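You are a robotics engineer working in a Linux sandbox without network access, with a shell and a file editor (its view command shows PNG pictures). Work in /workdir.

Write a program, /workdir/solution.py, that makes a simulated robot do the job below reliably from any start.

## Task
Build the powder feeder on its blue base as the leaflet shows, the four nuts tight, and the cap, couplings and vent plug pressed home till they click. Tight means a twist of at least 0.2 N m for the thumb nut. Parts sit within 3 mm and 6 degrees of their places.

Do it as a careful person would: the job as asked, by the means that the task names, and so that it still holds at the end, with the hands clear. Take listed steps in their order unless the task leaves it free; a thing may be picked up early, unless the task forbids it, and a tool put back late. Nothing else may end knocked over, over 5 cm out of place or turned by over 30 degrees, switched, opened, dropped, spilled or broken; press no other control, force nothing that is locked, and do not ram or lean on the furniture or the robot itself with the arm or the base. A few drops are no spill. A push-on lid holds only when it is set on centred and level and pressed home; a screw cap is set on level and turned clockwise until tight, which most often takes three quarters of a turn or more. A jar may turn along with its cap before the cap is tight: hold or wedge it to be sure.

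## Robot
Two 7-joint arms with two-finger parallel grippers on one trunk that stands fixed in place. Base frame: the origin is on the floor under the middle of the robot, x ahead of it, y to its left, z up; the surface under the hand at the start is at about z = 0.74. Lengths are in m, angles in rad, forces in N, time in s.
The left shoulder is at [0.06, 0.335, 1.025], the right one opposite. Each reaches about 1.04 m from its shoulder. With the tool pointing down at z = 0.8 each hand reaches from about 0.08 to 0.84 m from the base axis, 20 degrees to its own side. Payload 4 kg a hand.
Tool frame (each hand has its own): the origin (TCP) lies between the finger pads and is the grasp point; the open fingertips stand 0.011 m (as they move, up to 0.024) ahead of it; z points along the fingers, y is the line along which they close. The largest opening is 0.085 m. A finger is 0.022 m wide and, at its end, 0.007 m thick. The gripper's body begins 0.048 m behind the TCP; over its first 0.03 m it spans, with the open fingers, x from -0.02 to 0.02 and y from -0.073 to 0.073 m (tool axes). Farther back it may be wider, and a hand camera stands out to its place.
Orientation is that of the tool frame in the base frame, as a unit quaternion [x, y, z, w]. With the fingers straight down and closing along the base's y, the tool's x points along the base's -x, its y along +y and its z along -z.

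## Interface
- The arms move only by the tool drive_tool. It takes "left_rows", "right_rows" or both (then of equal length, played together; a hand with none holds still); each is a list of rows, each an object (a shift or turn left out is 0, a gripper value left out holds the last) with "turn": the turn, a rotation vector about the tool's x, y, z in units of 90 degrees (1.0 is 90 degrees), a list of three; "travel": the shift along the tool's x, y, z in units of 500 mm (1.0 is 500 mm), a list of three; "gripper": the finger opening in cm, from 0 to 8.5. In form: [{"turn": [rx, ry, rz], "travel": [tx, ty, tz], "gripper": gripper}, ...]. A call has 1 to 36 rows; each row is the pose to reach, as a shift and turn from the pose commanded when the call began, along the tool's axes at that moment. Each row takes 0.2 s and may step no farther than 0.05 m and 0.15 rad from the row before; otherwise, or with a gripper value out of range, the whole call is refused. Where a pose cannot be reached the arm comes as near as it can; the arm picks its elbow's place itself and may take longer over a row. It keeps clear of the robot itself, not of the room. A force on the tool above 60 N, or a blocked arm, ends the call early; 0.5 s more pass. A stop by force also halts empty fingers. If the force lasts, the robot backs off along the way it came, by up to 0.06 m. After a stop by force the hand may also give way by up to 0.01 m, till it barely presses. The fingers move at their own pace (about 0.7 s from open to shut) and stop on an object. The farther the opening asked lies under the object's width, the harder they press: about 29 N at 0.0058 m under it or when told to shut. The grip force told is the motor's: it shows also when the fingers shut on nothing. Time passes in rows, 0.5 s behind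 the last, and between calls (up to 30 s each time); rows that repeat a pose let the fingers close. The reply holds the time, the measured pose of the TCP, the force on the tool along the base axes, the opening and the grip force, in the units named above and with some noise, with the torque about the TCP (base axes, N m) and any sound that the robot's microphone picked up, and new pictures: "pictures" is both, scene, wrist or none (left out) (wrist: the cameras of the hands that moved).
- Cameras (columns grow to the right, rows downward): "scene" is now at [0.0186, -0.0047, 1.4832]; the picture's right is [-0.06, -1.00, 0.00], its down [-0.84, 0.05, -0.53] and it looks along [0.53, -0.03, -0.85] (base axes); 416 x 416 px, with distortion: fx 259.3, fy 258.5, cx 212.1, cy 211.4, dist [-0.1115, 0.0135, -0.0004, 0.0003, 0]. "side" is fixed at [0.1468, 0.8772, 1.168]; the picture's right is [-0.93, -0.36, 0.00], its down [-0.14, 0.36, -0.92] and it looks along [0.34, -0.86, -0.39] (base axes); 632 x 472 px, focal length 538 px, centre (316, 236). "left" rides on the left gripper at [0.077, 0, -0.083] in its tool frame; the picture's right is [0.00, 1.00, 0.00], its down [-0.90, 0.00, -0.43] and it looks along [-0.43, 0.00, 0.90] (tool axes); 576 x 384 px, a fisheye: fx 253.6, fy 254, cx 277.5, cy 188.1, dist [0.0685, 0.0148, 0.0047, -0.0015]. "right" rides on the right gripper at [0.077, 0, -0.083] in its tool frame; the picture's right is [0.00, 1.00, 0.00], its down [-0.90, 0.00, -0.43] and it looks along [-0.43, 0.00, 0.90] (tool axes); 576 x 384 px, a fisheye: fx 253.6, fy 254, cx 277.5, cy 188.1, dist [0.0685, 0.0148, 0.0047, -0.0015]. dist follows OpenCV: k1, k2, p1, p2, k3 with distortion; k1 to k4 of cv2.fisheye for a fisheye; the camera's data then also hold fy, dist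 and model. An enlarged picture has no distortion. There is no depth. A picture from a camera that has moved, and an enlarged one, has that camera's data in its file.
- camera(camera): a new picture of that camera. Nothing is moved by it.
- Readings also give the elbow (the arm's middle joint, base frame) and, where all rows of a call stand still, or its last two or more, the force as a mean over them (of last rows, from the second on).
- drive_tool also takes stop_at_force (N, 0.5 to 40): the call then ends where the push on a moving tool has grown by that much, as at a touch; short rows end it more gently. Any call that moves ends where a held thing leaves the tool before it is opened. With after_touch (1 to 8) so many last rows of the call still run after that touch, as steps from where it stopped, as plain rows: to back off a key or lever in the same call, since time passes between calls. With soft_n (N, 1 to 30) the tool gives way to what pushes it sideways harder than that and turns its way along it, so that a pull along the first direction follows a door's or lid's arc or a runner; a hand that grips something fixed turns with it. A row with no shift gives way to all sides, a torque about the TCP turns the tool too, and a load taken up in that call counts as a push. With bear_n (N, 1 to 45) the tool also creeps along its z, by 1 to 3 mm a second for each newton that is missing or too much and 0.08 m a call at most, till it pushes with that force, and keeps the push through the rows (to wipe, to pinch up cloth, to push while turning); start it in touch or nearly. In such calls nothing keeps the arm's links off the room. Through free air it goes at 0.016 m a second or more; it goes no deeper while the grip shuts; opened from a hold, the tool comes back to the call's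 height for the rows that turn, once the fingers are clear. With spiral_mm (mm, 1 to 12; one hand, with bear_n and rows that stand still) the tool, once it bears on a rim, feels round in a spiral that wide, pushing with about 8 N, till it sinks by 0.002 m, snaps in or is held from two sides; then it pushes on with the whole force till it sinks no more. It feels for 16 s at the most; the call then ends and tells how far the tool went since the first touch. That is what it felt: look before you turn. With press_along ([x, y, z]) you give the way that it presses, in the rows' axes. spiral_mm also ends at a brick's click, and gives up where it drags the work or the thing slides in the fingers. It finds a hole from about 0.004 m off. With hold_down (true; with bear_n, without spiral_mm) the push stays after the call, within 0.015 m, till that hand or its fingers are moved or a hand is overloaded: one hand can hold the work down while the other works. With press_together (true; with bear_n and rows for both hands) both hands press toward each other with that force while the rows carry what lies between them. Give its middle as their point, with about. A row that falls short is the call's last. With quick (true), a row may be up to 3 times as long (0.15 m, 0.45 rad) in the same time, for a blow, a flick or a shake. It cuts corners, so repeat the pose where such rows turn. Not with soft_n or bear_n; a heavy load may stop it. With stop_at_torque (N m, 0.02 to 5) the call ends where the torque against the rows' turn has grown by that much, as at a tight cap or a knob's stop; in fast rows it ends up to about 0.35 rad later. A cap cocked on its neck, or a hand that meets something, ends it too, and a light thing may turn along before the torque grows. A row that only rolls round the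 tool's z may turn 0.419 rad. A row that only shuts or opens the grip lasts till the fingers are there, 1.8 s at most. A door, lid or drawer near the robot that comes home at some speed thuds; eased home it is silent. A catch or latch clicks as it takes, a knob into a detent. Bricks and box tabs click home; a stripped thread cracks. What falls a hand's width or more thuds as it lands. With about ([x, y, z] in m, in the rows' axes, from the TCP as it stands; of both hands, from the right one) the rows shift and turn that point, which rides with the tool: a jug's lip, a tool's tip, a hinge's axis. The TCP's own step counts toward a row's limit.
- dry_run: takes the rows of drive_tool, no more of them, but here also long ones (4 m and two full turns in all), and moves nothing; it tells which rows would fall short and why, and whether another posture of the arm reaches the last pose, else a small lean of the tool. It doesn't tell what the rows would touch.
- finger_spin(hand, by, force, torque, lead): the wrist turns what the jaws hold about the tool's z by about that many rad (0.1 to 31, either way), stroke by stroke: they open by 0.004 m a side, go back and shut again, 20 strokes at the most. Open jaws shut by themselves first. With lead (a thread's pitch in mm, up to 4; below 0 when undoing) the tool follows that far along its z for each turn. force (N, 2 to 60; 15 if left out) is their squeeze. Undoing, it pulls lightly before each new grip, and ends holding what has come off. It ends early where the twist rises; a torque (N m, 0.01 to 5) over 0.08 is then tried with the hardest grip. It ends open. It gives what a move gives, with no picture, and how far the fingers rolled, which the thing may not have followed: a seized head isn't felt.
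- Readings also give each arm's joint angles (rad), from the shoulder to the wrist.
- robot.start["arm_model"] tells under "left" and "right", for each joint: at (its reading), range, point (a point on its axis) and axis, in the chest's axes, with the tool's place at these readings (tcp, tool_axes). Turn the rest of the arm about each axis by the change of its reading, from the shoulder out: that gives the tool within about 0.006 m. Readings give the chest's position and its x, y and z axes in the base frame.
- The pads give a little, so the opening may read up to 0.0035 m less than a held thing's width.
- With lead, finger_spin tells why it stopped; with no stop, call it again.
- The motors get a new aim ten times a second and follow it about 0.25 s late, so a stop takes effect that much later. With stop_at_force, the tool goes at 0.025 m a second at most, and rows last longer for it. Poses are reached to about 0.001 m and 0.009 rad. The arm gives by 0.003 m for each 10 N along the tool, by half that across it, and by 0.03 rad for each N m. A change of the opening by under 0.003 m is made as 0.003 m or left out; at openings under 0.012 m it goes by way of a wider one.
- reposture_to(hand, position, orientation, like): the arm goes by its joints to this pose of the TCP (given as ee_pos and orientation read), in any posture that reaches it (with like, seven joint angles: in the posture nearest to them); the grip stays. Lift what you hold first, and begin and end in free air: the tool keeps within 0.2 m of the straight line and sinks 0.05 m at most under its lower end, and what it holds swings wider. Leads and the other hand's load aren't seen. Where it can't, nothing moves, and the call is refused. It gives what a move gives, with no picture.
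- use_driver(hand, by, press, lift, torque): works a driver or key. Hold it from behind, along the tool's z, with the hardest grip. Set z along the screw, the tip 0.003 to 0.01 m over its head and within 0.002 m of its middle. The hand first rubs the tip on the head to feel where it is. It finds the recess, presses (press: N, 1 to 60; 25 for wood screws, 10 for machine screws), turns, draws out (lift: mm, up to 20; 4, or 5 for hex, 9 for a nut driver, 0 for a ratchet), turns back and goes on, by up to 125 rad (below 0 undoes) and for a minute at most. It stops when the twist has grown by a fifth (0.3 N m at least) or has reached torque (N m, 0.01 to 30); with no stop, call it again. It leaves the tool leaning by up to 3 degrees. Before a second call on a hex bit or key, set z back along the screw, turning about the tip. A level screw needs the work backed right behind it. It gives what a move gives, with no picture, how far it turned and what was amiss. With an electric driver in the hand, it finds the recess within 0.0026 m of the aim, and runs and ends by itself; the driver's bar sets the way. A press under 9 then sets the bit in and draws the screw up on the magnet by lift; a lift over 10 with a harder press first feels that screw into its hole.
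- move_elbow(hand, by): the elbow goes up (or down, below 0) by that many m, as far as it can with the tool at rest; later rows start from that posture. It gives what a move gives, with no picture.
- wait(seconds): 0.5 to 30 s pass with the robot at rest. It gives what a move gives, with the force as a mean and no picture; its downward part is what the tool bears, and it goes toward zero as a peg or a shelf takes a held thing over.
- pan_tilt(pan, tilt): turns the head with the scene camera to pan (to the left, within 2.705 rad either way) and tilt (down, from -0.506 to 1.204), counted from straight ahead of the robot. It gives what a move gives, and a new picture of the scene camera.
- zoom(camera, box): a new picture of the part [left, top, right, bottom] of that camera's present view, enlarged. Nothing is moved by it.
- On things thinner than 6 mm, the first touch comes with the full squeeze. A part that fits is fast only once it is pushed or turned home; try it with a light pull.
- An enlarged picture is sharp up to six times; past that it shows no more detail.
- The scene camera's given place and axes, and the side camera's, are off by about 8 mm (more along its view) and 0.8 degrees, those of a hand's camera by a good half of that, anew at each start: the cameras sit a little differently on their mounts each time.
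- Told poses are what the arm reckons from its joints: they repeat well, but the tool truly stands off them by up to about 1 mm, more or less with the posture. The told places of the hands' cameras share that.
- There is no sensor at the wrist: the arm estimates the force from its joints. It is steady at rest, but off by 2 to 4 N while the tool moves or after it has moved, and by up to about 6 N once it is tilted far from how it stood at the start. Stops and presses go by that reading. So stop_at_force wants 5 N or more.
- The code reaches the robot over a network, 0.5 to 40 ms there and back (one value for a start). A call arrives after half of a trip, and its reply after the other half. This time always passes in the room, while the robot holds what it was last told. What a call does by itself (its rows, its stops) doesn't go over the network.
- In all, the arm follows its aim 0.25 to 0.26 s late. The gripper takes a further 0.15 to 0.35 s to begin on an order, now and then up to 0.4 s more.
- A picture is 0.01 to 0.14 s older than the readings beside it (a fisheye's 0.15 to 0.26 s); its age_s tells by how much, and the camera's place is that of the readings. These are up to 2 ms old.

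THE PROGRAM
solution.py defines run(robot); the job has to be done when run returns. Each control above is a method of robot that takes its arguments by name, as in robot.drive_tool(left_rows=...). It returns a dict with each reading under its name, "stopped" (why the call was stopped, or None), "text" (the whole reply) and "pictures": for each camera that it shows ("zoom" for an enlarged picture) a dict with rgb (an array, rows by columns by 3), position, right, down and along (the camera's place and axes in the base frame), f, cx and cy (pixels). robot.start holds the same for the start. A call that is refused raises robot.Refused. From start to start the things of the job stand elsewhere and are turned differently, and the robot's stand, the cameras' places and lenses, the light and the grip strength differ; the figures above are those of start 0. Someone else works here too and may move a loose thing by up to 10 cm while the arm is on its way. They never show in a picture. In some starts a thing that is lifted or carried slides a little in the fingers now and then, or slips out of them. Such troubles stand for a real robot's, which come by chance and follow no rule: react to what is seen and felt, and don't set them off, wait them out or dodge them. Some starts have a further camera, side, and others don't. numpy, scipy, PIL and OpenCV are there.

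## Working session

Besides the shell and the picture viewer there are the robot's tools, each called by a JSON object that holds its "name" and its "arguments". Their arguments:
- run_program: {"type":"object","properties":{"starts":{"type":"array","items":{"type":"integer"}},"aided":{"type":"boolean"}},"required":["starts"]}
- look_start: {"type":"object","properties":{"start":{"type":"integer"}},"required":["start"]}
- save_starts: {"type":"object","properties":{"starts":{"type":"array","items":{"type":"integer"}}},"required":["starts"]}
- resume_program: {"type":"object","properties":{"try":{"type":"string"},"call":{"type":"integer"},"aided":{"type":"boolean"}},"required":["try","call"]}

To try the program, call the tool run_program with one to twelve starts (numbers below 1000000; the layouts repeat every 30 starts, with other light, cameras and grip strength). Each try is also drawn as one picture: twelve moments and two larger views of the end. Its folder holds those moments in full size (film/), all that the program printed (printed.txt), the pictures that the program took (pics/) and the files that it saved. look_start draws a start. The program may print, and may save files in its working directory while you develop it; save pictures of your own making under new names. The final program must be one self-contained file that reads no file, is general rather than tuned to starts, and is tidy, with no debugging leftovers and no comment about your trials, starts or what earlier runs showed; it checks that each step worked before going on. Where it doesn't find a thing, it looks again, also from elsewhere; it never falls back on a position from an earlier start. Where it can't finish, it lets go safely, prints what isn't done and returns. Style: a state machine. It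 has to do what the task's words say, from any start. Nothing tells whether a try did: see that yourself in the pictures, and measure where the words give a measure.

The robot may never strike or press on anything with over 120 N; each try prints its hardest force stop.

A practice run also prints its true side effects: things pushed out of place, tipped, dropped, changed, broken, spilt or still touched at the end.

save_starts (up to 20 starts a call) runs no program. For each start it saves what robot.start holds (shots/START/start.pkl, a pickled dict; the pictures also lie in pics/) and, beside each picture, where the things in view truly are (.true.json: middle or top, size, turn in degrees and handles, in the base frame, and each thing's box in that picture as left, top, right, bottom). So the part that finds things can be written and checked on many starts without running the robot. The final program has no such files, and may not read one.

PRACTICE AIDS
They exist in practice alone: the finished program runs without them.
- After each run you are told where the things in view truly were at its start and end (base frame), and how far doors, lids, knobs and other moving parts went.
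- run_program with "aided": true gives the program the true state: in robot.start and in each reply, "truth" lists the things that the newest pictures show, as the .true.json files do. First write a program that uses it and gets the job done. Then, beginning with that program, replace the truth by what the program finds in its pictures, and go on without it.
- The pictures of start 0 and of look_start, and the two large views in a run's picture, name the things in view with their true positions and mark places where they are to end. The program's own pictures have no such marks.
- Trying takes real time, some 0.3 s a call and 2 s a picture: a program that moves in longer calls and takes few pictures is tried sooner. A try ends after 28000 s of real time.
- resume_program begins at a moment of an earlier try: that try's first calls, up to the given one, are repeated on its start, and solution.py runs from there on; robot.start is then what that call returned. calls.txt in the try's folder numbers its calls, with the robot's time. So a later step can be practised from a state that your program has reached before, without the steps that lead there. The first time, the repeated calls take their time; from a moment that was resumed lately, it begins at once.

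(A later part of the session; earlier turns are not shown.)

```bash
cd /workdir && cat src/30_vision.py src/40_arm.py
```

```text
# ---------------------------------------------------------------------------
# Pictures and model fitting
# ---------------------------------------------------------------------------

TOLD_MOUNT = frame((77.0, 0.0, -83.0), [[0, -1, 0], [1, 0, 0], [0, 0, 1]]) @ turn(-X * 25.5 * DEG)
EDGE_BINS = 8

# Each paint's tint against that of the table, and how far it may stray.
PAINTS = {
    "wood": ((0.0, 0.0, -0.1), (0.08, 0.11, 0.6)),
    "blue": ((-0.55, 0.8, -0.45), (0.35, 0.33, 1.0)),
    "green": ((-0.65, 0.1, -0.3), (0.35, 0.3, 1.0)),
    "red": ((0.7, 0.1, -0.7), (0.4, 0.3, 1.0)),
    "orange": ((0.35, -0.4, -0.3), (0.2, 0.35, 1.0)),
    "yellow": ((-0.02, -0.75, 0.0), (0.17, 0.45, 0.8)),
    "brass": ((0.04, -0.5, -0.2), (0.2, 0.36, 1.1)),
    "white": ((-0.17, 0.28, 0.25), (0.14, 0.19, 0.6)),
    "metal": ((-0.19, 0.32, 0.0), (0.14, 0.18, 1.0)),
    "slate": ((-0.22, 0.38, -0.7), (0.15, 0.2, 0.6)),
    "black": ((-0.12, 0.24, -1.2), (0.2, 0.28, 0.7)),
    "clear": ((-0.11, 0.17, 0.0), (0.11, 0.15, 0.5)),
}


def sample(image, uv):
    """Bilinear values of an image at pixel positions of any shape."""
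    flat = uv.reshape(-1, 2).astype(np.float32) - 0.5
    padded = np.zeros((-(-len(flat) // 512) * 512, 2), np.float32)
    padded[:len(flat)] = flat
    values = cv2.remap(image, padded.reshape(-1, 512, 2), None, cv2.INTER_LINEAR,
                       borderMode=cv2.BORDER_CONSTANT)
    return values.reshape(len(padded), -1)[:len(flat)].reshape(uv.shape[:-1] + image.shape[2:])


class View:
    """A picture, its camera's pose, and the things that rode with the camera."""

    def __init__(self, picture, mount=TOLD_MOUNT, riders=(), wood=None):
        self.rgb = np.ascontiguousarray(picture["rgb"])
        self.focal = np.array([picture["f"], picture.get("fy", picture["f"])])
        self.centre = np.array([picture["cx"], picture["cy"]])
        self.size = np.array(self.rgb.shape[1::-1])
        self.lens = picture["dist"] if picture.get("model") == "fisheye" else None
        axes = np.array([picture["right"], picture["down"], picture["along"]]).T
        told = frame(1000 * np.array(picture["position"]), Rotation.from_matrix(axes).as_matrix())
        self.tool = told @ inverse(TOLD_MOUNT)
        self.riders = [(model, self.tool @ pose) for model, pose in riders]
        self.wood = wood
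        self.set_mount(mount)

    def set_mount(self, mount):
        self.pose = self.tool @ mount
        self.back, self.eye = inverse(self.pose), place(self.pose)

    def image_of(self, local):
        """Pixels of points given in the camera's frame."""
        if self.lens is None:
            return self.centre + self.focal * local[..., :2] / np.maximum(local[..., 2:], 1e-3)
        radius = np.linalg.norm(local[..., :2], axis=-1, keepdims=True) + 1e-9
        angle = np.arctan2(radius, local[..., 2:])
        bent = angle * (1 + sum(k * angle ** (2 * i + 2) for i, k in enumerate(self.lens)))
        return self.centre + self.focal * local[..., :2] / radius * bent

    def project(self, points):
        return self.image_of(apply(self.back, points))

    def rays(self, uv):
        local = (np.asarray(uv, float) - self.centre) / self.focal
        return np.concatenate([local, np.ones_like(local[..., :1])], -1) @ self.pose[:3, :3].T

    def on_level(self, uv, z):
        rays = self.rays(uv)
        return self.eye + rays * (z - self.eye[2]) / rays[..., 2:]

    def contains(self, uv, margin=3):
        return np.all((uv > margin) & (uv < self.size - margin), axis=-1)

    def scale(self, point):
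        """Pixels per mm at a point."""
        return self.focal[0] / max(apply(self.back, point)[2], 1.0)

    def shows(self, points, others=()):
        """Which points lie in the picture with nothing known before them."""
        seen = self.contains(self.project(points))
        seen[seen] = ~hidden(self.eye, points[seen], [*others, *self.riders])
        return seen

    def tints(self):
        """At a third of the size: logs of red over green, blue over green, and green."""
        log = np.log(cv2.resize(self.rgb, tuple(self.size // 3), interpolation=cv2.INTER_AREA) + np.float32(8))
        return np.dstack([log[..., 0] - log[..., 1], log[..., 2] - log[..., 1], log[..., 1]])

    def likeness(self, paint):
        """At a third of the size: how much each pixel looks like the paint."""
        middle, spread = np.array(PAINTS[paint], np.float32)
        return 1 / (1 + (((self.tints - self.wood - middle) / spread) ** 2).sum(2) ** 3)

    @functools.lru_cache(maxsize=8)
    def gradients(self):
        """Gradients along u and v of brightness and colour, in 1/32 of the picture's grain."""
        log = np.log(self.rgb.astype(np.float32) + 30)
        red, green, blue = np.moveaxis(log, 2, 0)
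        along_u, along_v = [], []
        for plane, blur in (((red + green + blue) / 3, 0.9), ((red - blue) / 2, 1.2),
                            (green - (red + blue) / 2, 1.2)):
            plane = cv2.GaussianBlur(plane, (0, 0), blur)
            du, dv = cv2.Scharr(plane, -1, 1, 0), cv2.Scharr(plane, -1, 0, 1)
            grain = max(0.75 * (np.median(np.abs(du[::5, ::5])) + np.median(np.abs(dv[::5, ::5]))), 0.038)
            along_u.append((32 / grain * du).astype(np.int16))
            along_v.append((32 / grain * dv).astype(np.int16))
        return cv2.merge(along_u), cv2.merge(along_v)

    def ridges(self):
        """The weight of the sharp edge at each pixel and the direction across it, both in bytes."""
        gu, gv = (g.astype(np.float32) / 32 for g in self.gradients())
        uu, vv, uv = (np.einsum("ijk,ijk->ij", a, b) for a, b in ((gu, gu), (gv, gv), (gu, gv)))
        angle = 0.5 * np.arctan2(2 * uv, uu - vv)
        strength = np.sqrt((uu + vv + np.hypot(uu - vv, 2 * uv)) / 2)
        v, u = np.nonzero(strength > 1.5)
        at, across = np.stack([u, v], 1) + 0.5, np.stack([np.cos(angle[v, u]), np.sin(angle[v, u])], 1)
        weight = np.zeros(strength.shape, np.uint8)
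        if len(at):
            near, far = ([sample(strength, at + side * gap * across) for side in (-1, 1)] for gap in (1, 3))
            here = strength[v, u]
            weight[v, u] = 255 * (here >= np.maximum(*near)) * edge_weight(here - np.minimum(*far))
        return weight, (angle % math.pi * 255.9 / math.pi).astype(np.uint8)

    @functools.lru_cache(maxsize=8)
    def edge_maps(self, blur):
        """For each edge direction, how close each pixel is to a sharp edge of that direction."""
        weight, angle = self.ridges
        disc = cv2.getStructuringElement(cv2.MORPH_ELLIPSE, (2 * blur + 1,) * 2)
        width = 256 // EDGE_BINS
        along = [np.abs((angle - np.uint8(k * width)).view(np.int8).astype(np.int16)) < 0.85 * width
                 for k in range(EDGE_BINS)]
        return np.array([cv2.GaussianBlur(cv2.dilate(weight * mask, disc), (0, 0), 0.6 * blur) for mask in along])


def edge_weight(strength):
    """0 for grain, near 1 for a plain edge."""
    excess = np.maximum(strength - 1.5, 0)
    return excess / (excess + 2.5)


class Outline:
    """The points on a model's edges that a view shows, with the edges' normals in the picture."""

    def __init__(self, view, model, pose, others=(), spacing=5.0):
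        self.view = view
        self.scale = view.scale(apply(pose, model.middle))
        local, tangents, numbers = model.edges(apply(inverse(pose), view.eye), spacing / self.scale)
        points = apply(pose, local)
        uv = view.project(points)
        keep = np.flatnonzero(view.shows(points, [(model, pose), *others]))
        along = view.project(points[keep] + 0.1 * tangents[keep] @ pose[:3, :3].T) - uv[keep]
        clear = np.linalg.norm(along, axis=1) > 0.012 * self.scale
        keep, along = keep[clear], unit(along[clear])
        self.local, self.points, self.uv, self.numbers = local[keep], points[keep], uv[keep], numbers[keep]
        self.along, self.normals = along, along[:, ::-1] * [1, -1]

    def __len__(self):
        return len(self.uv)

    def offsets(self, reach):
        """Offset in pixels from each point to the likeliest edge within reach, and its weight."""
        steps = np.arange(-math.ceil(reach) - 3, math.ceil(reach) + 3.1, 0.5)
        uv = (self.uv[:, None, None] + steps[None, :, None, None] * self.normals[:, None, None]
              + np.array([-2.0, 0, 2.0])[None, None, :, None] * self.along[:, None, None])
        gu, gv = (sample(g, uv).mean(2) / 32 for g in self.view.gradients())
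        profile = np.linalg.norm(gu * self.normals[:, None, :1] + gv * self.normals[:, None, 1:], axis=2)
        mid, before, after = profile[:, 6:-6], profile[:, 5:-7], profile[:, 7:-5]
        sharp = edge_weight(mid - np.minimum(profile[:, :-12], profile[:, 12:]))
        sharp *= (mid >= before) & (mid > after)
        where = steps[6:-6] + 0.25 * (after - before) / np.maximum(2 * mid - before - after, 1e-6)
        best = np.argmax(sharp * np.exp(-2 * (steps[6:-6] / reach) ** 2), axis=1)
        rows = np.arange(len(best))
        weight = sharp[rows, best]
        return np.where(weight > 0, where[rows, best], 0), weight

    def slopes(self, origin):
        """Pixels along the normals for a shift of the points and for a turn about the origin."""
        moved = np.stack([self.view.project(self.points + 0.01 * axis) - self.uv for axis in (X, Y, Z)], 1)
        by_shift = np.einsum("nij,nj->ni", moved, self.normals) / 0.01
        return np.hstack([by_shift, np.cross(self.points - origin, by_shift)])


def moved(pose, six):
    """A pose shifted and turned about its own origin, along the axes of the base frame."""
    return frame(place(pose) + six[:3], turn(six[3:])[:3, :3] @ pose[:3, :3])


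def agreement(outline, tolerance=0.25):
    """The share of an outline that lies on edges of the picture."""
    if len(outline) < 8:
        return 0.0
    reach = max(1.2, tolerance * outline.scale)
    offsets, weights = outline.offsets(2 * reach)
    return float(np.mean(np.minimum(2 * weights, 1) * np.exp(-0.5 * (offsets / reach) ** 2)))


def scan(model, poses, views, grid, step, others=()):
    """Edge score of each pose (rows) moved by each shift of the grid (columns)."""
    scores = np.zeros((len(poses), len(grid)))
    for k, pose in enumerate(poses):
        count = 0
        for view in views:
            outline = Outline(view, model, pose, others, spacing=max(4.0, view.scale(place(pose)) * step))
            if len(outline) < 8:
                continue
            maps = view.edge_maps(int(np.clip(round(0.6 * step * outline.scale), 1, 12)))
            thin = slice(None, None, len(outline) // 250 + 1)
            normals = outline.normals[thin]
            bins = np.round(np.arctan2(normals[:, 1], normals[:, 0]) * EDGE_BINS / math.pi).astype(int)
            local = apply(view.back, outline.points[thin])[None] + (grid @ view.back[:3, :3].T)[:, None]
            u, v = np.moveaxis(np.clip(view.image_of(local), 0, view.size - 1).astype(int), 2, 0)
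            scores[k] += maps[bins % EDGE_BINS, v, u].mean(1) * len(outline) ** 0.5
            count += len(outline) ** 0.5
        scores[k] /= 255 * max(count, 1)
    return scores


def lattice(reach, step, axes=(X, Y)):
    """Shifts on a grid along the axes, as far as reach (one number, or one for each axis)."""
    reach = np.broadcast_to(reach, len(axes))
    ticks = [np.arange(-(r // step), r // step + 1) * step for r in reach]
    return np.array(list(itertools.product(*ticks))) @ np.array(axes)


def polish(model, pose, views, spread, others=(), reaches=(1.2, 0.7, 0.4, 0.3), axes=None):
    """Fits a pose to the edges of the views.

    spread holds how far the pose may be off along and about each of the axes, 0 where it is known.
    """
    basis = np.kron(np.eye(2), np.eye(3) if axes is None else axes) * np.asarray(spread, float)
    total = np.zeros(6)
    for reach in reaches:
        rows, offsets, weights = [], [], []
        for view in views:
            outline = Outline(view, model, pose, others)
            if len(outline):
                pixels = max(reach * outline.scale, 1.5)
                offset, weight = outline.offsets(pixels)
                rows.append(outline.slopes(place(pose)) @ basis / pixels)
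                offsets.append(offset / pixels)
                weights.append(weight)
        if not rows:
            break
        change = robust_step(np.vstack(rows), np.concatenate(offsets), np.concatenate(weights), total)
        total += change
        pose = moved(pose, basis @ change)
    return pose


def robust_step(rows, offsets, weights, total):
    """Least squares that shrugs off wrong matches; total + result is held toward zero."""
    change = np.zeros(rows.shape[1])
    for width in (0.6, 0.45, 0.3, 0.25):
        w = weights / (1 + ((offsets - rows @ change) / width) ** 2) ** 2
        normal = rows.T @ (rows * w[:, None]) + np.eye(len(change))
        change = np.linalg.solve(normal, rows.T @ (w * offsets) - total)
    return change


def support(model, pose, views, others=()):
    outlines = [Outline(view, model, pose, others) for view in views]
    count = sum(len(outline) for outline in outlines)
    return sum(agreement(outline) * len(outline) for outline in outlines) / max(count, 1)


def wood_tint(views):
    """The tint of the table top in one camera's pictures."""
    tints = np.vstack([view.tints[::4, ::4].reshape(-1, 3) for view in views])
    return np.median(tints[(np.abs(tints[:, 0] - 0.25) < 0.18) & (np.abs(tints[:, 1] + 0.42) < 0.22)], axis=0)


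def paint_match(model, pose, views, others=()):
    """The share of a thing's visible surface that has the right colour."""
    local, paints = model.skin
    points, matches = apply(pose, local), [np.zeros(1)]
    for view in views:
        seen = view.shows(points, [(model, pose), *others])
        matches += [sample(view.likeness(paint), view.project(points[seen & (paints == paint)]) / 3)
                    for paint in set(paints[seen])]
    return float(np.concatenate(matches).mean())


# ---------------------------------------------------------------------------
# Arms
# ---------------------------------------------------------------------------

DOWN = frame(axes=np.diag([-1.0, 1.0, -1.0]))
UPPER_ARM, FOREARM = 420.8, 314.5
REACH = 716.0
OPENING_BIAS = 0.0
ROW_SHIFT, ROW_TURN, ROWS_PER_CALL = 45.0, 0.14, 34


def pointing_down(position, yaw=0.0, tilt=0.0):
    """A tool pose with the camera toward the yaw; a tilt above 0 lifts the camera's side."""
    return level(position, yaw + math.pi) @ DOWN @ turn_y(tilt)


def backed_off(pose, distance):
    return pose @ shift(z=-distance)


def raised(pose, height):
    return shift(z=height) @ pose


def between(start, end, step=ROW_SHIFT, extra_roll=0.0):
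    """Poses from start (left out) to end: the tool's axis swings the short way while it rolls."""
    lean = rotvec(swing(start[:3, 2], end[:3, 2]))
    roll = heading(inverse(turn(lean) @ frame(axes=start[:3, :3])) @ end) + extra_roll
    travel = place(end) - place(start)
    count = max(1, math.ceil(np.linalg.norm(travel) / step),
                math.ceil(math.hypot(np.linalg.norm(lean), roll) / ROW_TURN))
    return [frame(place(start) + t * travel, (turn(t * lean) @ start @ turn_z(t * roll))[:3, :3])
            for t in np.arange(1, count + 1) / count]


class Arm:
    """One arm with its hand and camera."""

    def __init__(self, robot, side):
        self.robot, self.side = robot, side
        self.outward = 1 if side == "left" else -1
        model = robot.start["arm_model"][side]
        chest = frame(1000 * np.array(robot.start["chest position"]), np.array(robot.start["chest axes"]).T)
        self.shoulder = apply(chest, 1000 * np.array(model["point"][1]))
        self.mount = TOLD_MOUNT
        self.note(robot.start)
        self.lens = View(robot.start["pictures"][side])
        self.camera_offset = place(self.lens.tool) - place(self.pose)

    def note(self, reply):
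        def reading(name):
            return np.array(reply[f"{self.side}_{name}"], float)

        self.pose = frame(1000 * reading("ee_pos"), Rotation.from_quat(reading("orientation")).as_matrix())
        self.opening = 1000 * float(reading("grip_width"))
        self.squeeze = float(reading("grasp_force"))
        self.force = reading("wrist_force")
        self.roll = self.outward * reading("joint angles")[6]
        self.reply, self.still = reply, False

    def posture(self, pose, swivel=15 * DEG):
        """Distance from shoulder to wrist, bend of the wrist and its roll joint, for a tool pose."""
        axis = pose[:3, 2]
        to_wrist = place(pose) - WRIST_BEHIND * axis - self.shoulder
        distance = np.linalg.norm(to_wrist)
        ahead = to_wrist / distance
        along = np.clip((UPPER_ARM ** 2 - FOREARM ** 2 + distance ** 2) / (2 * distance), 0, UPPER_ARM)
        left = unit(np.cross(Z, ahead))
        up = math.cos(swivel) * np.cross(ahead, left) + math.sin(swivel) * self.outward * left
        forearm = unit(to_wrist - along * ahead - math.sqrt(UPPER_ARM ** 2 - along ** 2) * up)
        hinge = np.cross(forearm, axis) @ pose[:3, :3]
        return distance, angle_between(forearm, axis), math.atan2(-hinge[0], -hinge[1])

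    def strain(self, pose):
        """0 for an easy pose, 1 and more for one that the arm should not be asked for."""
        distance, bend, roll = self.posture(pose)
        return max(0.0, (distance - REACH + 50) / 50, (380 - distance) / 90,
                   (bend - 1.65) / 0.3, (0.8 - bend) / 0.35, (abs(roll) - 2.0) / 0.7)

    def drive(self, path, opening=None, **options):
        """Runs along poses that lie one row apart. True unless a call was stopped."""
        while path:
            back, rows = inverse(self.pose), []
            for pose in path[:ROWS_PER_CALL]:
                change = back @ pose
                rotation = rotvec(change)
                if rows and np.linalg.norm(rotation) > 2.9:
                    break
                rows.append({"travel": (place(change) / 500).tolist(),
                             "turn": (rotation / (90 * DEG)).tolist()})
            if opening is not None:
                rows[0]["gripper"] = float(np.clip(opening, 0, WIDEST)) / 10
            self.note(self.robot.drive_tool(**{f"{self.side}_rows": rows}, **options))
            if self.reply["stopped"]:
                return False
            reached, path = path[len(rows) - 1], path[len(rows):]
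            if path and self.miss(reached) > 15:
                return False
            if path:
                path = between(self.pose, path[0]) + path[1:]
        return True

    def miss(self, pose):
        """How far the tool is from a pose; a turn counts as 100 mm to the radian."""
        change = inverse(self.pose) @ pose
        return np.linalg.norm(place(change)) + 100 * np.linalg.norm(rotvec(change))

    def move(self, pose, step=ROW_SHIFT, **options):
        return self.drive(between(self.pose, pose, step), **options)

    def set_opening(self, opening):
        self.drive([self.pose], opening=opening)

    def rest(self):
        self.note(self.robot.wait(seconds=0.5))
        self.still = True

    def look(self, point, radius, held=()):
        """An enlarged picture of a ball around a point; None if the camera does not face it."""
        if not self.still:
            self.rest()
        local = apply(inverse(self.pose @ self.mount), point)
        middle = self.lens.image_of(local)
        if local[2] < 20 or not self.lens.contains(middle, 10):
            return None
        half = np.clip(self.lens.focal[0] * math.atan2(radius, np.linalg.norm(local)), 44, 150)
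        middle = np.clip(middle, half, self.lens.size - half)
        box = np.concatenate([middle - half, middle + half]).round().astype(int).tolist()
        picture = dict(self.robot.zoom(camera=self.side, box=box)["pictures"]["zoom"])
        told = place(View(picture).tool)
        self.camera_offset += 0.3 * (told - place(self.pose) - self.camera_offset)
        picture["position"] = np.array(picture["position"]) - self.camera_offset / 1000
        return View(picture, self.mount, [(finger_shadow(self.opening), np.eye(4)), *held])

    def calibrate(self):
        """Finds how the camera sits on the hand from pictures of the finger pads."""
        shots = []
        for opening in (50, 28, WIDEST):
            self.set_opening(opening)
            view = self.look(apply(self.pose, Z * (fingertip(opening) - 20)), opening / 2 + 22)
            view.riders = []
            shots.append((view, Model([PadEdges(self.opening - OPENING_BIAS)])))
        view, pads = shots[0]
        grid = lattice(10, 1, (X, Y, Z))
        found = grid[scan(pads, [view.tool], [view], grid, 1.2).argmax()]
        mount = frame(-found @ view.tool[:3, :3]) @ self.mount
        spread, total = np.array([5, 5, 5, 0.015, 0.015, 0.015]), np.zeros(6)
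        for reach in (2, 1.5, 1, 0.7, 0.5, 0.4, 0.3):
            rows, offsets, weights = [], [], []
            for view, pads in shots:
                view.set_mount(mount)
                outline = Outline(view, pads, view.tool)
                pixels = max(reach * outline.scale, 1.5)
                offset, weight = outline.offsets(pixels)
                axes = np.kron(np.eye(2), view.tool[:3, :3]) * spread
                rows.append(-outline.slopes(view.eye) @ axes / pixels)
                offsets.append(offset / pixels)
                weights.append(weight)
            change = robust_step(np.vstack(rows), np.concatenate(offsets), np.concatenate(weights), total)
            total += change
            mount = moved(mount, change * spread)
        self.mount = mount
        return min(support(pads, view.tool, [view]) for view, pads in shots)
```

```bash
cd /workdir && cat dev/build.py dev/spy.py dev/exp1.py dev/exp2_run.py dev/devlib.py; cat /tmp/t4.py /tmp/t5.py
```

```text
"""build.py [extra files...] : src/*.py (+ extras) -> solution.py"""
import glob,sys
t=''.join(open(f).read() for f in sorted(glob.glob('/workdir/src/[0-9]*.py')))
for f in sys.argv[1:]:
    t+='\n\n'+open(f).read()
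compile(t,'solution.py','exec')
open('/workdir/solution.py','w').write(t)
print(t.count('\n'),'lines')
import pickle, time, sys, os
np.set_printoptions(precision=2, suppress=True, linewidth=200)
_LOG = open('log.txt', 'w')
class Spy:
    "logs every call"
    n = 0; t = 0.0
    def __init__(s, robot):
        s.robot = robot; s.start = robot.start; s.Refused = robot.Refused
        if 'left' not in s.start.get('pictures', {}):
            s.start = {**pickle.load(open('/workdir/shots/0/start.pkl','rb')), **{k: v for k, v in robot.wait(seconds=0.5).items() if k != 'pictures'}}
    def __getattr__(s, name):
        f = getattr(s.robot, name)
        def call(**kw):
            r = f(**kw); Spy.n += 1; Spy.t = r.get('time', Spy.t)
            if name in ('zoom', 'camera'): return r
            h = 'left' if 'left_rows' in kw or kw.get('hand') == 'left' else 'right' if 'right_rows' in kw or kw.get('hand') == 'right' else None
            opts = {k: (v if not isinstance(v, list) else np.round(v, 3).tolist()) for k, v in kw.items() if not k.endswith('_rows')}
            if name == 'dry_run':
                log('  dry', h, r['text'][:300].replace('\n', ' | ')); return r
            known = ('time', 'left_', 'right_', 'chest', 'head pan', 'left joints', 'right joints')
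            extra = ' | '.join(l for l in r['text'].split('\n') if l and not l.startswith(known))
            if h:
                log(f"  {name[:5]} {h[0]} n{len(kw.get(h+'_rows', []))}", opts or '', 1000*np.array(r[h+'_ee_pos']), 'F', np.array(r[h+'_wrist_force']),
                    'w%.1f g%.0f' % (1000*r[h+'_grip_width'], r[h+'_grasp_force']), 'j', np.array(r[h+'_joint angles'])[[3, 5, 6]], extra)
            elif extra: log('  ', name, extra)
            return r
        return call
def log(*a):
    print(f'{Spy.n} {Spy.t:.0f}s', *a, file=_LOG, flush=True)
def show(pose):
    r = rotvec(pose)/DEG
    return f'{place(pose)} z-axis{pose[:2,2]/DEG} yaw {heading(pose)/DEG:.1f}'
def draw(view, things, others=(), name=None):
    im = view.rgb.copy()
    for m, p in things:
        o = Outline(view, m, p, [t for t in things if t[1] is not p]+list(others))
        if not len(o): continue
        off, w = o.offsets(3)
        for u, a, b in zip(o.uv, off, w):
            cv2.circle(im, (int(u[0]), int(u[1])), 1, (0, 255, 0) if b > 0.2 and abs(a) < 1.5 else (255, 0, 255), -1)
    if name: cv2.imwrite(f'd_{Spy.n:04d}_{name}.jpg', im[..., ::-1])
    return im
def fit(model, pose, views, reach, others=(), yaws=(0,), zs=(0,), spread=(2,2,2,0,0,0), fine=None):
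    step = fine or max(0.5, reach/8)
    grid = lattice(reach, step)
    poses = [raised(pose,z) @ turn_z(y*DEG) for y in yaws for z in zs]
    sc = scan(model, poses, views, grid, step, others)
    k, g = np.unravel_index(sc.argmax(), sc.shape)
    p = polish(model, frame(grid[g]) @ poses[k], views, spread, others)
    return p, support(model, p, views, others)

def travel(arm, goal, z=900):
    a = arm.pose.copy(); a[2,3] = max(a[2,3], z); b = goal.copy(); b[2,3] = max(b[2,3], z)
    want = arm.posture(goal)[2]
    path0 = between(a, b)
    r = arm.roll; prev = arm.posture(a)[2]
    for p in path0:
        cur = arm.posture(p)[2]; r += wrap(cur-prev); prev = cur
    extra = 0 if abs(r-want) < math.pi else math.copysign(2*math.pi, want-r)
    path = between(arm.pose, a) + between(a, b, extra_roll=extra) + between(b, goal)
    ok = arm.drive(path)
    if arm.miss(goal) > 1.5: arm.move(goal)
    log('travel miss %.1f' % arm.miss(goal), 'pred', np.array(arm.posture(goal)), 'roll', arm.roll)

def top_view(tool, point, height):
    p = tool.copy(); p[:3,3] = point + Z*height - (tool[:3,:3] @ place(TOLD_MOUNT))*[1,1,0]
    return p

def creep(arm, goal, gaps, **kw):
    for gap in gaps:
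        arm.move(raised(goal, gap), **kw)
        log('   gap', gap, 'err', place(arm.pose)-place(raised(goal, gap)), rotvec(arm.pose @ inverse(goal))*1000)

def pick(arm, name, model, guess, width, floor, yaw, at=(0,0), yaws=(0,), sp=(2,2,2,0,0,0), margin=18, world_yaw=True):
    def grasp(p):
        y = yaw if world_yaw else yaw+heading(p)
        c = apply(p, (at[0], at[1], 0)) if not callable(at) else place(p)+at(y)
        return pointing_down(c + Z*(floor+fingertip(width)), y)
    top = model.high[2]
    travel(arm, top_view(grasp(guess), place(guess), max(top+45, 100)))
    v1 = arm.look(apply(guess, model.middle), model.radius+10)
    p, s = fit(model, guess, [v1], 6, yaws=yaws, spread=sp); log(name, 'top', show(p), s); draw(v1, [(model, p)], name=name+'_top')
    arm.drive(between(arm.pose, raised(grasp(p), top-floor+25)), opening=min(85, width+margin))
    v2 = arm.look(apply(p, model.middle), model.radius+4)
    q = polish(model, p, [v2], sp); log(name, 'obl', show(q), support(model, q, [v2]))
    if support(model, q, [v2]) < 0.4:
        travel(arm, top_view(grasp(p), place(p), 160))
        v = arm.look(place(p), 150); p, s = fit(model, p, [v], 100, fine=2.5); log('refound', show(p), s)
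        return pick(arm, name, model, p, width, floor, yaw, at, yaws, sp, margin, world_yaw)
    p = polish(model, p, [v1, v2], sp); log(name, 'both', show(p), support(model, p, [v1]), support(model, p, [v2])); draw(v2, [(model, p)], name=name+'_obl')
    g = grasp(p)
    creep(arm, g, (8, 0))
    arm.set_opening(max(0, width-10))
    v3 = arm.look(apply(p, model.middle), model.radius+4)
    q = polish(model, p, [v3], (1,1,0,0,0,sp[5])); log(name, 'shut', show(q), support(model, q, [v3]), 'w', arm.opening)
    held = inverse(v3.tool) @ q; log('held', place(held))
    arm.move(raised(arm.pose, 40))
    return in_hand(arm, name, model, held, sp[5])

def in_hand(arm, name, model, held, yaw_spread=0):
    v = arm.look(apply(arm.pose @ held, model.middle), model.radius+4)
    p0 = v.tool @ held
    ax = v.tool[:3,:3]
    free = polish(model, p0, [v], (2,2,2,.05,.05,yaw_spread), axes=ax)
    q = polish(model, p0, [v], (.3,.3,.1,0.002,.02,yaw_spread), axes=ax)
    log(name, 'in hand: free', place(inverse(v.tool) @ free)-place(held), rotvec(inverse(p0) @ free)/DEG, support(model, free, [v]), 'tight', place(inverse(v.tool) @ q)-place(held), rotvec(inverse(p0) @ q)/DEG, support(model, q, [v]))
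    draw(v, [(model, q)], name=name+'_hand')
    return inverse(v.tool) @ q

def align(arm, name, model, held, rmodel, rpose, seat, entry, others, clear, ryaw=.05, yaw_spread=0, radius=None):
    def goal(rp): return (rp @ seat) @ inverse(held)
    g = goal(rpose)
    pt = place(rpose @ seat)
    travel(arm, top_view(g, pt, max(g[2,3]+entry+15, clear)-pt[2]), z=clear)
    v1 = arm.look(pt, radius or rmodel.radius, [(model, held)])
    sp = (2,2,2,0,0,ryaw)
    p, s = fit(rmodel, rpose, [v1], 4, others, spread=sp); log(name, 'recv top', show(p), s); draw(v1, [(rmodel, p)], others, name=name+'_rtop')
    a = raised(goal(p), entry+15); a2 = a.copy(); a2[2,3] = max(a[2,3], arm.pose[2,3])
    arm.drive(between(arm.pose, a2)+between(a2, a))
    held = in_hand(arm, name, model, held, yaw_spread)
    v2 = arm.look(pt, radius or rmodel.radius, [(model, held)])
    q = polish(rmodel, p, [v2], sp, others); log(name, 'recv obl', show(q), support(rmodel, q, [v2], others))
    p = polish(rmodel, p, [v1, v2], sp, others); log(name, 'recv both', show(p), support(rmodel, p, [v1], others), support(rmodel, p, [v2], others)); draw(v2, [(rmodel, p)], others, name=name+'_robl')
    g = goal(p)
    creep(arm, g, (entry+6, entry+1.5))
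    return p, held, g

def sink(arm, g, past=1.0, step=3, force=8):
    f0 = arm.force
    ok = arm.drive(between(arm.pose, raised(g, -past), step), stop_at_force=force)
    log('sink', ok, 'err', place(arm.pose)-place(g), 'dF', arm.force-f0)

def release(arm, name, model, pose, width, others, up=50, margin=14, yaw_spread=0):
    arm.set_opening(min(85, width+margin))
    arm.move(raised(arm.pose, up))
    v = arm.look(apply(pose, model.middle), model.radius+6)
    q = polish(model, pose, [v], (1,1,1,.02,.02,yaw_spread), others); log(name, 'placed', place(q)-place(pose), rotvec(q @ inverse(pose))/DEG, support(model, q, [v], others))
    draw(v, [(model, q)], others, name=name+'_done')
    return q

def seat_with_yaw(rpose, seat, held, yaw, period=0):
    "turn the seat about its axis so that the tool's camera points to yaw"
    d = wrap(yaw - heading(rpose @ seat @ inverse(held)))
    if period: d = round(d/period)*period
    return seat @ turn_z(d)

def roll_rows(arm, angle, travel=0.0, step=0.41, opening=None, lead_in=0, **kw):
    n = max(1, math.ceil(abs(angle)/step))
    rows = [{'turn': [0,0,angle*t/(90*DEG)], 'travel': [0,0,travel*t/500]} for t in [0]*lead_in+list(np.arange(1,n+1)/n)]
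    if opening is not None: rows[0]['gripper'] = opening/10
    try:
        arm.note(arm.robot.drive_tool(**{f'{arm.side}_rows': rows}, **kw))
    except arm.robot.Refused as e:
        log('refused', e); arm.note(arm.robot.drive_tool(**{f'{arm.side}_rows': rows}, quick=True, **kw))
    log('   roll %.2f' % arm.roll, 'torque', np.array(arm.reply[arm.side+'_ft_torque'])*1000, np.array(arm.reply[arm.side+'_joint angles']))

NUT2 = Model([Lathe([(4.3,3),(13.8,3),(13.8,15),(4.3,15)],'b')])
def nut_height(arm, axis, z):
    v = arm.look(axis + Z*(z+10), 26)
    p0 = level(axis + Z*z)
    g = lattice((1,1,3),.5,(X,Y,Z)); sc = scan(NUT2,[p0],[v],g,.5); p = polish(NUT2, frame(g[sc.argmax()]) @ p0, [v], (.2,.2,1,0,0,0))
    log('nut at', place(p)-axis, support(NUT2,p,[v]), 'tool', place(arm.pose)-axis); draw(v, [(NUT2,p)], name='nut')
    return p[2,3]-axis[2]

def run_down(arm, axis, z, until, torque):
    "axis: stud axis at the seat's level; z: nut above it"
    for k in range(9):
        arm.set_opening(36)
        roll_rows(arm, -2.85-arm.roll)
        goal = pointing_down(axis + Z*(z + 3.5 + fingertip(27)), heading(arm.pose))
        arm.move(goal)
        z = nut_height(arm, axis, z)
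        if z < until+0.15: break
        angle = min(5.7, (z-until)*2*math.pi/1.25)
        arm.set_opening(20)
        r0 = arm.roll
        roll_rows(arm, angle, angle*1.25/2/math.pi + (1 if k == 0 else 0), stop_at_torque=torque)
        z -= (arm.roll-r0)*1.25/2/math.pi
        if arm.reply['stopped']: break
    return z

def tighten(arm, torque):
    for k in range(2):
        arm.set_opening(36); roll_rows(arm, -1.0-arm.roll); arm.set_opening(0)
        roll_rows(arm, 0)
        roll_rows(arm, 2.0, step=0.07, stop_at_torque=torque)
        nut_height(arm, place(arm.pose)*[1,1,0]+Z*832.6, 0)
    arm.set_opening(40)
def camera_at(eye, yaw, tilt):
    tool = pointing_down((0,0,0), yaw, tilt)
    return frame(np.array(eye, float) - apply(tool, place(TOLD_MOUNT))) @ tool
def run(robot):
    robot = Spy(robot)
    L, R = Arm(robot, 'left'), Arm(robot, 'right')
    out = {'views': [], 'calib': {}}
    for a in (L, R):
        s = a.calibrate(); out['calib'][a.side] = a.mount, s
        log('calib', s, place(a.mount), rotvec(a.mount @ inverse(TOLD_MOUNT))/DEG)
    park = lambda a: travel(a, pointing_down((330, a.outward*520, 1050), 0), z=1040)
    park(L)
    for a, ys in ((R, (-430, -140)), (L, (470, 160))):
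        for x, y, tilt in ((400, ys[0], 0), (400, ys[1], 0), (690, ys[1], 35), (690, ys[0], 35)):
            travel(a, camera_at((x, y, 1130), 0, tilt*DEG), z=1000)
            for dx in ((-110, 70) if x < 500 else (-40, 140)):
                for dy in (-100, 100):
                    v = a.look(np.array([x+dx, y+dy, 740.]), 135)
                    if v is not None:
                        v.side = a.side; out['views'].append(v.__dict__ | {'riders': [], 'opening': a.opening})
        park(a)
    pickle.dump(out, open('survey.pkl', 'wb'))
    log('END')
import glob,pickle,sys,os,time
from PIL import Image
for _f in sorted(glob.glob('/workdir/src/[0-9]*.py')):
    exec(compile(open(_f).read(),_f,'exec'))
np.set_printoptions(precision=2,suppress=True,linewidth=160)
def tile(ims,cols,path='/tmp/m.png',scale=1):
    ims=[cv2.resize(i,None,fx=scale,fy=scale,interpolation=cv2.INTER_AREA) if scale!=1 else i for i in ims]
    h=max(i.shape[0] for i in ims);w=max(i.shape[1] for i in ims)
    W=np.zeros((h*((len(ims)+cols-1)//cols),w*cols,3),np.uint8)
    for k,i in enumerate(ims):
        if i.ndim==2: i=np.dstack([i]*3)
        W[h*(k//cols):h*(k//cols)+i.shape[0],w*(k%cols):w*(k%cols)+i.shape[1]]=i
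    Image.fromarray(W).save(path)
def label(im,t,y=16):
    im=np.ascontiguousarray(im).copy(); cv2.putText(im,str(t),(4,y),0,.55,(0,0,0),3); cv2.putText(im,str(t),(4,y),0,.55,(255,255,0),1); return im
def draw(view,things,others=(),up=1,col=True):
    im=cv2.resize(view.rgb,None,fx=up,fy=up,interpolation=cv2.INTER_CUBIC) if up!=1 else view.rgb.copy()
    for m,p in things:
        o=Outline(view,m,p,[t for t in things if t[0] is not m or t[1] is not p]+list(others))
        if not len(o): continue
        off,w=o.offsets(3)
        for u,a,b in zip(o.uv,off,w):
            c=(0,255,0) if b>0.2 and abs(a)<1.3 else (255,0,255)
            if up==1: im[int(u[1]),int(u[0])]=c
            else: cv2.circle(im,(int(u[0]*up),int(u[1]*up)),1,c,-1)
    return im
def ortho(view,pose,half,res,z=0):
    g=np.arange(-half,half,res)+res/2
    xx,yy=np.meshgrid(g,-g)
    return sample(view.rgb,view.project(apply(pose,np.dstack([xx,yy,np.full_like(xx,z)]))))
from scipy.spatial import cKDTree
def fit_dims(build,P,pose,views,spread=(3,3,0,0,0,.1),reaches=(2,1.5,1,1,.7,.5,.4,.3,.3),sp=2.0,fixed=(),others=(),vfree=0.15):
    "P: dict of params; each view gets a little own shift"
    P=dict(P); names=[n for n in P if n not in fixed]; n=len(names); nv=len(views)
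    S=np.r_[spread,[sp]*n,[vfree]*(3*nv)]; tot=np.zeros(len(S)); dv=np.zeros((nv,3))
    for reach in reaches:
        m=build(**P); ms=[build(**{**P,k:P[k]+1e-4}) for k in names]
        rows=[];offs=[];ws=[]
        for iv,v in enumerate(views):
            pv=shift(*dv[iv])@pose
            o=Outline(v,m,pv,others)
            if len(o)<5: continue
            px=max(reach*o.scale,1.5); a,w=o.offsets(px)
            eye=apply(inverse(pv),v.eye); L=m.edges(eye,5.0/o.scale)[0]; idx=cKDTree(L).query(o.local)[1]
            sl=o.slopes(place(pv)); J=np.zeros((len(o),n+3*nv))
            for j,mm in enumerate(ms):
                L2=mm.edges(eye,5.0/o.scale)[0]
                if len(L2)!=len(L): continue
                J[:,j]=(((L2[idx]-L[idx])/1e-4)@pose[:3,:3].T*sl[:,:3]).sum(1)
            J[:,n+3*iv:n+3*iv+3]=sl[:,:3]
            rows.append(np.hstack([sl,J])*S/px);offs.append(a/px);ws.append(w)
        ch=robust_step(np.vstack(rows),np.concatenate(offs),np.concatenate(ws),tot); tot+=ch; ch=ch*S
        pose=moved(pose,ch[:6]); dv+=ch[6+n:].reshape(-1,3)
        for j,k in enumerate(names): P[k]+=ch[6+j]
    m=build(**P)
    print({k:round(float(x),2) for k,x in P.items()},place(pose),round(heading(pose)/DEG,2),'sup',np.array([support(m,shift(*d)@pose,[v],others) for v,d in zip(views,dv)]))
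    return P,pose,m,dv
import json
def load_view(run,n,mount=None,riders=()):
    f=glob.glob(f'/workdir/runs/{run:03d}_*/pics/{n:03d}_zoom.png')[0]
    d=json.load(open(f[:-3]+'json')); d['rgb']=np.array(Image.open(f).convert('RGB'))
    return View(d,TOLD_MOUNT if mount is None else mount,riders)
def load_survey(s,run=15):
    d=pickle.load(open(f'/workdir/runs/{run:03d}_start{s}/survey.pkl','rb')); V=[]
    for x in d['views']:
        v=View.__new__(View); v.__dict__.update(x); v.riders=[(finger_shadow(x['opening']),v.tool)]; V.append(v)
    for h in('left','right'):
        W=[v for v in V if v.side==h]; w=wood_tint(W)
        for v in W: v.wood=w
    return V
def truth(s):
    return json.load(open(glob.glob(f'/workdir/shots/{s%30}/pics/*scene.true.json')[0]))['things']

def mosaic(V,fn=lambda v:v.rgb,res=1.5,z=740,div=1):
    xx,yy=np.meshgrid(np.arange(1050,150,-res),np.arange(750,-750,-res),indexing='ij'); P=np.dstack([xx,yy,np.full_like(xx,z)]).reshape(-1,3)
    acc=None; ws=np.zeros(len(P))+1e-12
    for v in V:
        k=v.shows(P); d=unit(P[k]-v.eye); w=(-d[:,2])**40
        val=sample(fn(v),v.project(P[k])/div).reshape(k.sum(),-1)
        if acc is None: acc=np.zeros((len(P),val.shape[1]))
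        acc[k]+=val*w[:,None]; ws[k]+=w
    return (acc/ws[:,None]).reshape(xx.shape+(-1,))
exec(open('/workdir/dev/devlib.py').read())
MOD={'feeder drive base':BASE,'glide ring':GLIDE_RING,'metering disc':DISC,'chamber ring':CHAMBER_RING,'chamber cover':COVER,'white spreader shoe':shoe('white'),'black suction shoe':shoe('black'),'hopper funnel':FUNNEL,'stirrer cone':STIRRER,'sight tube':SIGHT_TUBE,'powder sieve':SIEVE,'hopper lid':LID,'red hub cap':CAP,'thumb nut':NUT}
def tpose(t):
    p=level((t['centre'][0]*1000,t['centre'][1]*1000,740),t['yaw']*DEG)
    return p@shift(x=-18) if 'base' in t['name'] else p
from collections import defaultdict
if __name__=='__main__':
  C=defaultdict(list)
  for s in (1,2,3,5,6,7,8,9,25):
    V=load_survey(s); T=[(t['name'],MOD[t['name']],tpose(t)) for t in truth(s)]
    W=[]
    for v in V:
        lg=np.log(cv2.GaussianBlur(v.rgb,(0,0),1.5).astype(np.float32)+8); f=np.dstack([lg[...,0]-lg[...,1],lg[...,2]-lg[...,1],lg[...,1]])
        m=(f[...,0]>.1)&(f[...,0]<.5)&(f[...,1]<-.25)&(f[...,1]>-.8)
        if m.mean()<.1: continue
        w=np.median(f[m],0); W.append(w); f=f-w
        C['wood'].append(f[m][::500])
        for n,mod,p in T:
            pts,paint=mod.skin; P=apply(p,pts); uv=v.project(P); k=v.contains(uv)
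            if k.sum()<20: continue
            k[k]=~hidden(v.eye,P[k],[(m_,p_) for _,m_,p_ in T]+v.riders)
            k&=pts[:,2]>mod.high[2]*.2
            for pa in set(paint[k]): C[pa+' '+n].append(sample(f,uv[k&(paint==pa)]))
    W=np.array(W); h=len(W)//2; print(s,W[:h-2].mean(0),W[:h-2].std(0),W[h+2:].mean(0),W[h+2:].std(0))
  for k in sorted(C):
    x=np.vstack(C[k]); print(f'{k:30s}',*[np.percentile(x[:,i],(10,30,50,70,90)) for i in range(3)])
exec(open('/workdir/dev/devlib.py').read())
ims=[]
col={'wood':(90,70,40),'blue':(0,0,255),'green':(0,255,0),'red':(255,0,0),'orange':(255,120,0),'yellow':(255,255,0),'brass':(160,160,0),'white':(255,255,255),'metal':(150,150,150),'slate':(60,80,110),'black':(120,0,120),'clear':(0,200,200)}
def cls(v):
    L=np.dstack([v.likeness(p) for p in col]); return (np.array(list(col.values()))[L.argmax(2)]*(L.max(2)>.4)[...,None]).astype(np.uint8)
for s in (2,12,21):
    V=load_survey(s); ims+=[mosaic(V).astype(np.uint8),mosaic(V,cls,div=3).astype(np.uint8)]
tile(ims,2)
```

```bash
cd /workdir && time python /tmp/t5.py && ls runs shots/0 shots/0/pics runs/015_start1 && cat shots/0/pics/*scene.true.json | head -c 2500
```

```text
runs:
003_start0
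004_start0
005_start0
006_start0
007_start0
008_start0
009_start0
010_start0
011_start0
012_start0
013_start0
014_start0
015_start1
015_start12
015_start2
015_start21
015_start25
015_start3
015_start4
015_start5
015_start6
015_start7
015_start8
015_start9

runs/015_start1:
calls.txt
film
film.png
log.txt
pics
printed.txt
solution.py
survey.pkl

shots/0:
pics
start.pkl

shots/0/pics:
000_left.json
000_left.png
000_left.true.json
000_right.json
000_right.png
000_right.true.json
000_scene.json
000_scene.png
000_scene.true.json
000_side.json
000_side.png
000_side.true.json
{"time_s": 0.0, "things": [{"name": "feeder drive base", "centre": [0.418, -0.099, 0.793], "size": [0.18, 0.144, 0.107], "yaw": 4.0, "tilt": 0, "foot_top_z": [0.74, 0.847], "box": [205, 196, 258, 255]}, {"name": "glide ring", "centre": [0.378, 0.251, 0.745], "size": [0.044, 0.044, 0.01], "yaw": 87.0, "tilt": 0, "foot_top_z": [0.74, 0.75], "box": [113, 237, 127, 251]}, {"name": "metering disc", "centre": [0.336, 0.384, 0.749], "size": [0.092, 0.092, 0.019], "yaw": -155.0, "tilt": 0, "foot_top_z": [0.74, 0.759], "box": [62, 244, 93, 274]}, {"name": "chamber ring", "centre": [0.514, 0.247, 0.766], "size": [0.116, 0.116, 0.052], "yaw": 96.0, "tilt": 0, "foot_top_z": [0.74, 0.792], "box": [104, 186, 143, 223]}, {"name": "chamber cover", "centre": [0.484, 0.071, 0.756], "size": [0.136, 0.136, 0.032], "yaw": -84.0, "tilt": 0, "foot_top_z": [0.74, 0.772], "box": [155, 192, 200, 234]}, {"name": "white spreader shoe", "centre": [0.549, -0.036, 0.767], "size": [0.022, 0.028, 0.055], "yaw": 12.0, "tilt": 0, "foot_top_z": [0.74, 0.795], "box": [202, 183, 212, 198]}, {"name": "black suction shoe", "centre": [0.638, -0.089, 0.767], "size": [0.022, 0.028, 0.055], "yaw": 132.0, "tilt": 0, "foot_top_z": [0.74, 0.795], "box":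 [216, 161, 226, 177]}, {"name": "hopper funnel", "centre": [0.579, -0.536, 0.768], "size": [0.058, 0.058, 0.056], "yaw": 176.0, "tilt": 0, "foot_top_z": [0.74, 0.796], "box": [337, 166, 354, 184]}, {"name": "stirrer cone", "centre": [0.603, 0.004, 0.776], "size": [0.026, 0.026, 0.073], "yaw": -147.0, "tilt": 0, "foot_top_z": [0.74, 0.813], "box": [191, 169, 198, 185]}, {"name": "sight tube", "centre": [0.547, 0.363, 0.768], "size": [0.05, 0.05, 0.056], "yaw": -105.0, "tilt": 0, "foot_top_z": [0.74, 0.796], "box": [81, 187, 102, 209]}, {"name": "powder sieve", "centre": [0.457, -0.507, 0.75], "size": [0.052, 0.052, 0.02], "yaw": -44.0, "tilt": 0, "foot_top_z": [0.74, 0.76], "box": [338, 200, 353, 214]}, {"name": "hopper lid", "centre": [0.711, -0.313, 0.75], "size": [0.056, 0.056, 0.02], "yaw": 27.0, "tilt": 0, "foot_top_z": [0.74, 0.76], "box": [269, 149, 283, 162]}, {"name": "red hub cap", "centre": [0.31, 0.04, 0.747], "size": [0.018, 0.018, 0.014], "yaw": -86.0, "tilt": 0, "foot_top_z": [0.74, 0.754], "box": [185, 256, 190, 263]}, {"name": "thumb nut", "centre": [0.47, -0.305, 0.747], "size": [0.028, 0.028, 0.015], "yaw": -135.0, "tilt": 0, "foot_top_z": [0.74, 0.755], "box": [284, 204, 293, 212]}, {"name": "thumb nut", "centre": [0.307, -0.241, 0.74
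real	0m14.254s
user	0m25.621s
sys	0m0.813s
```

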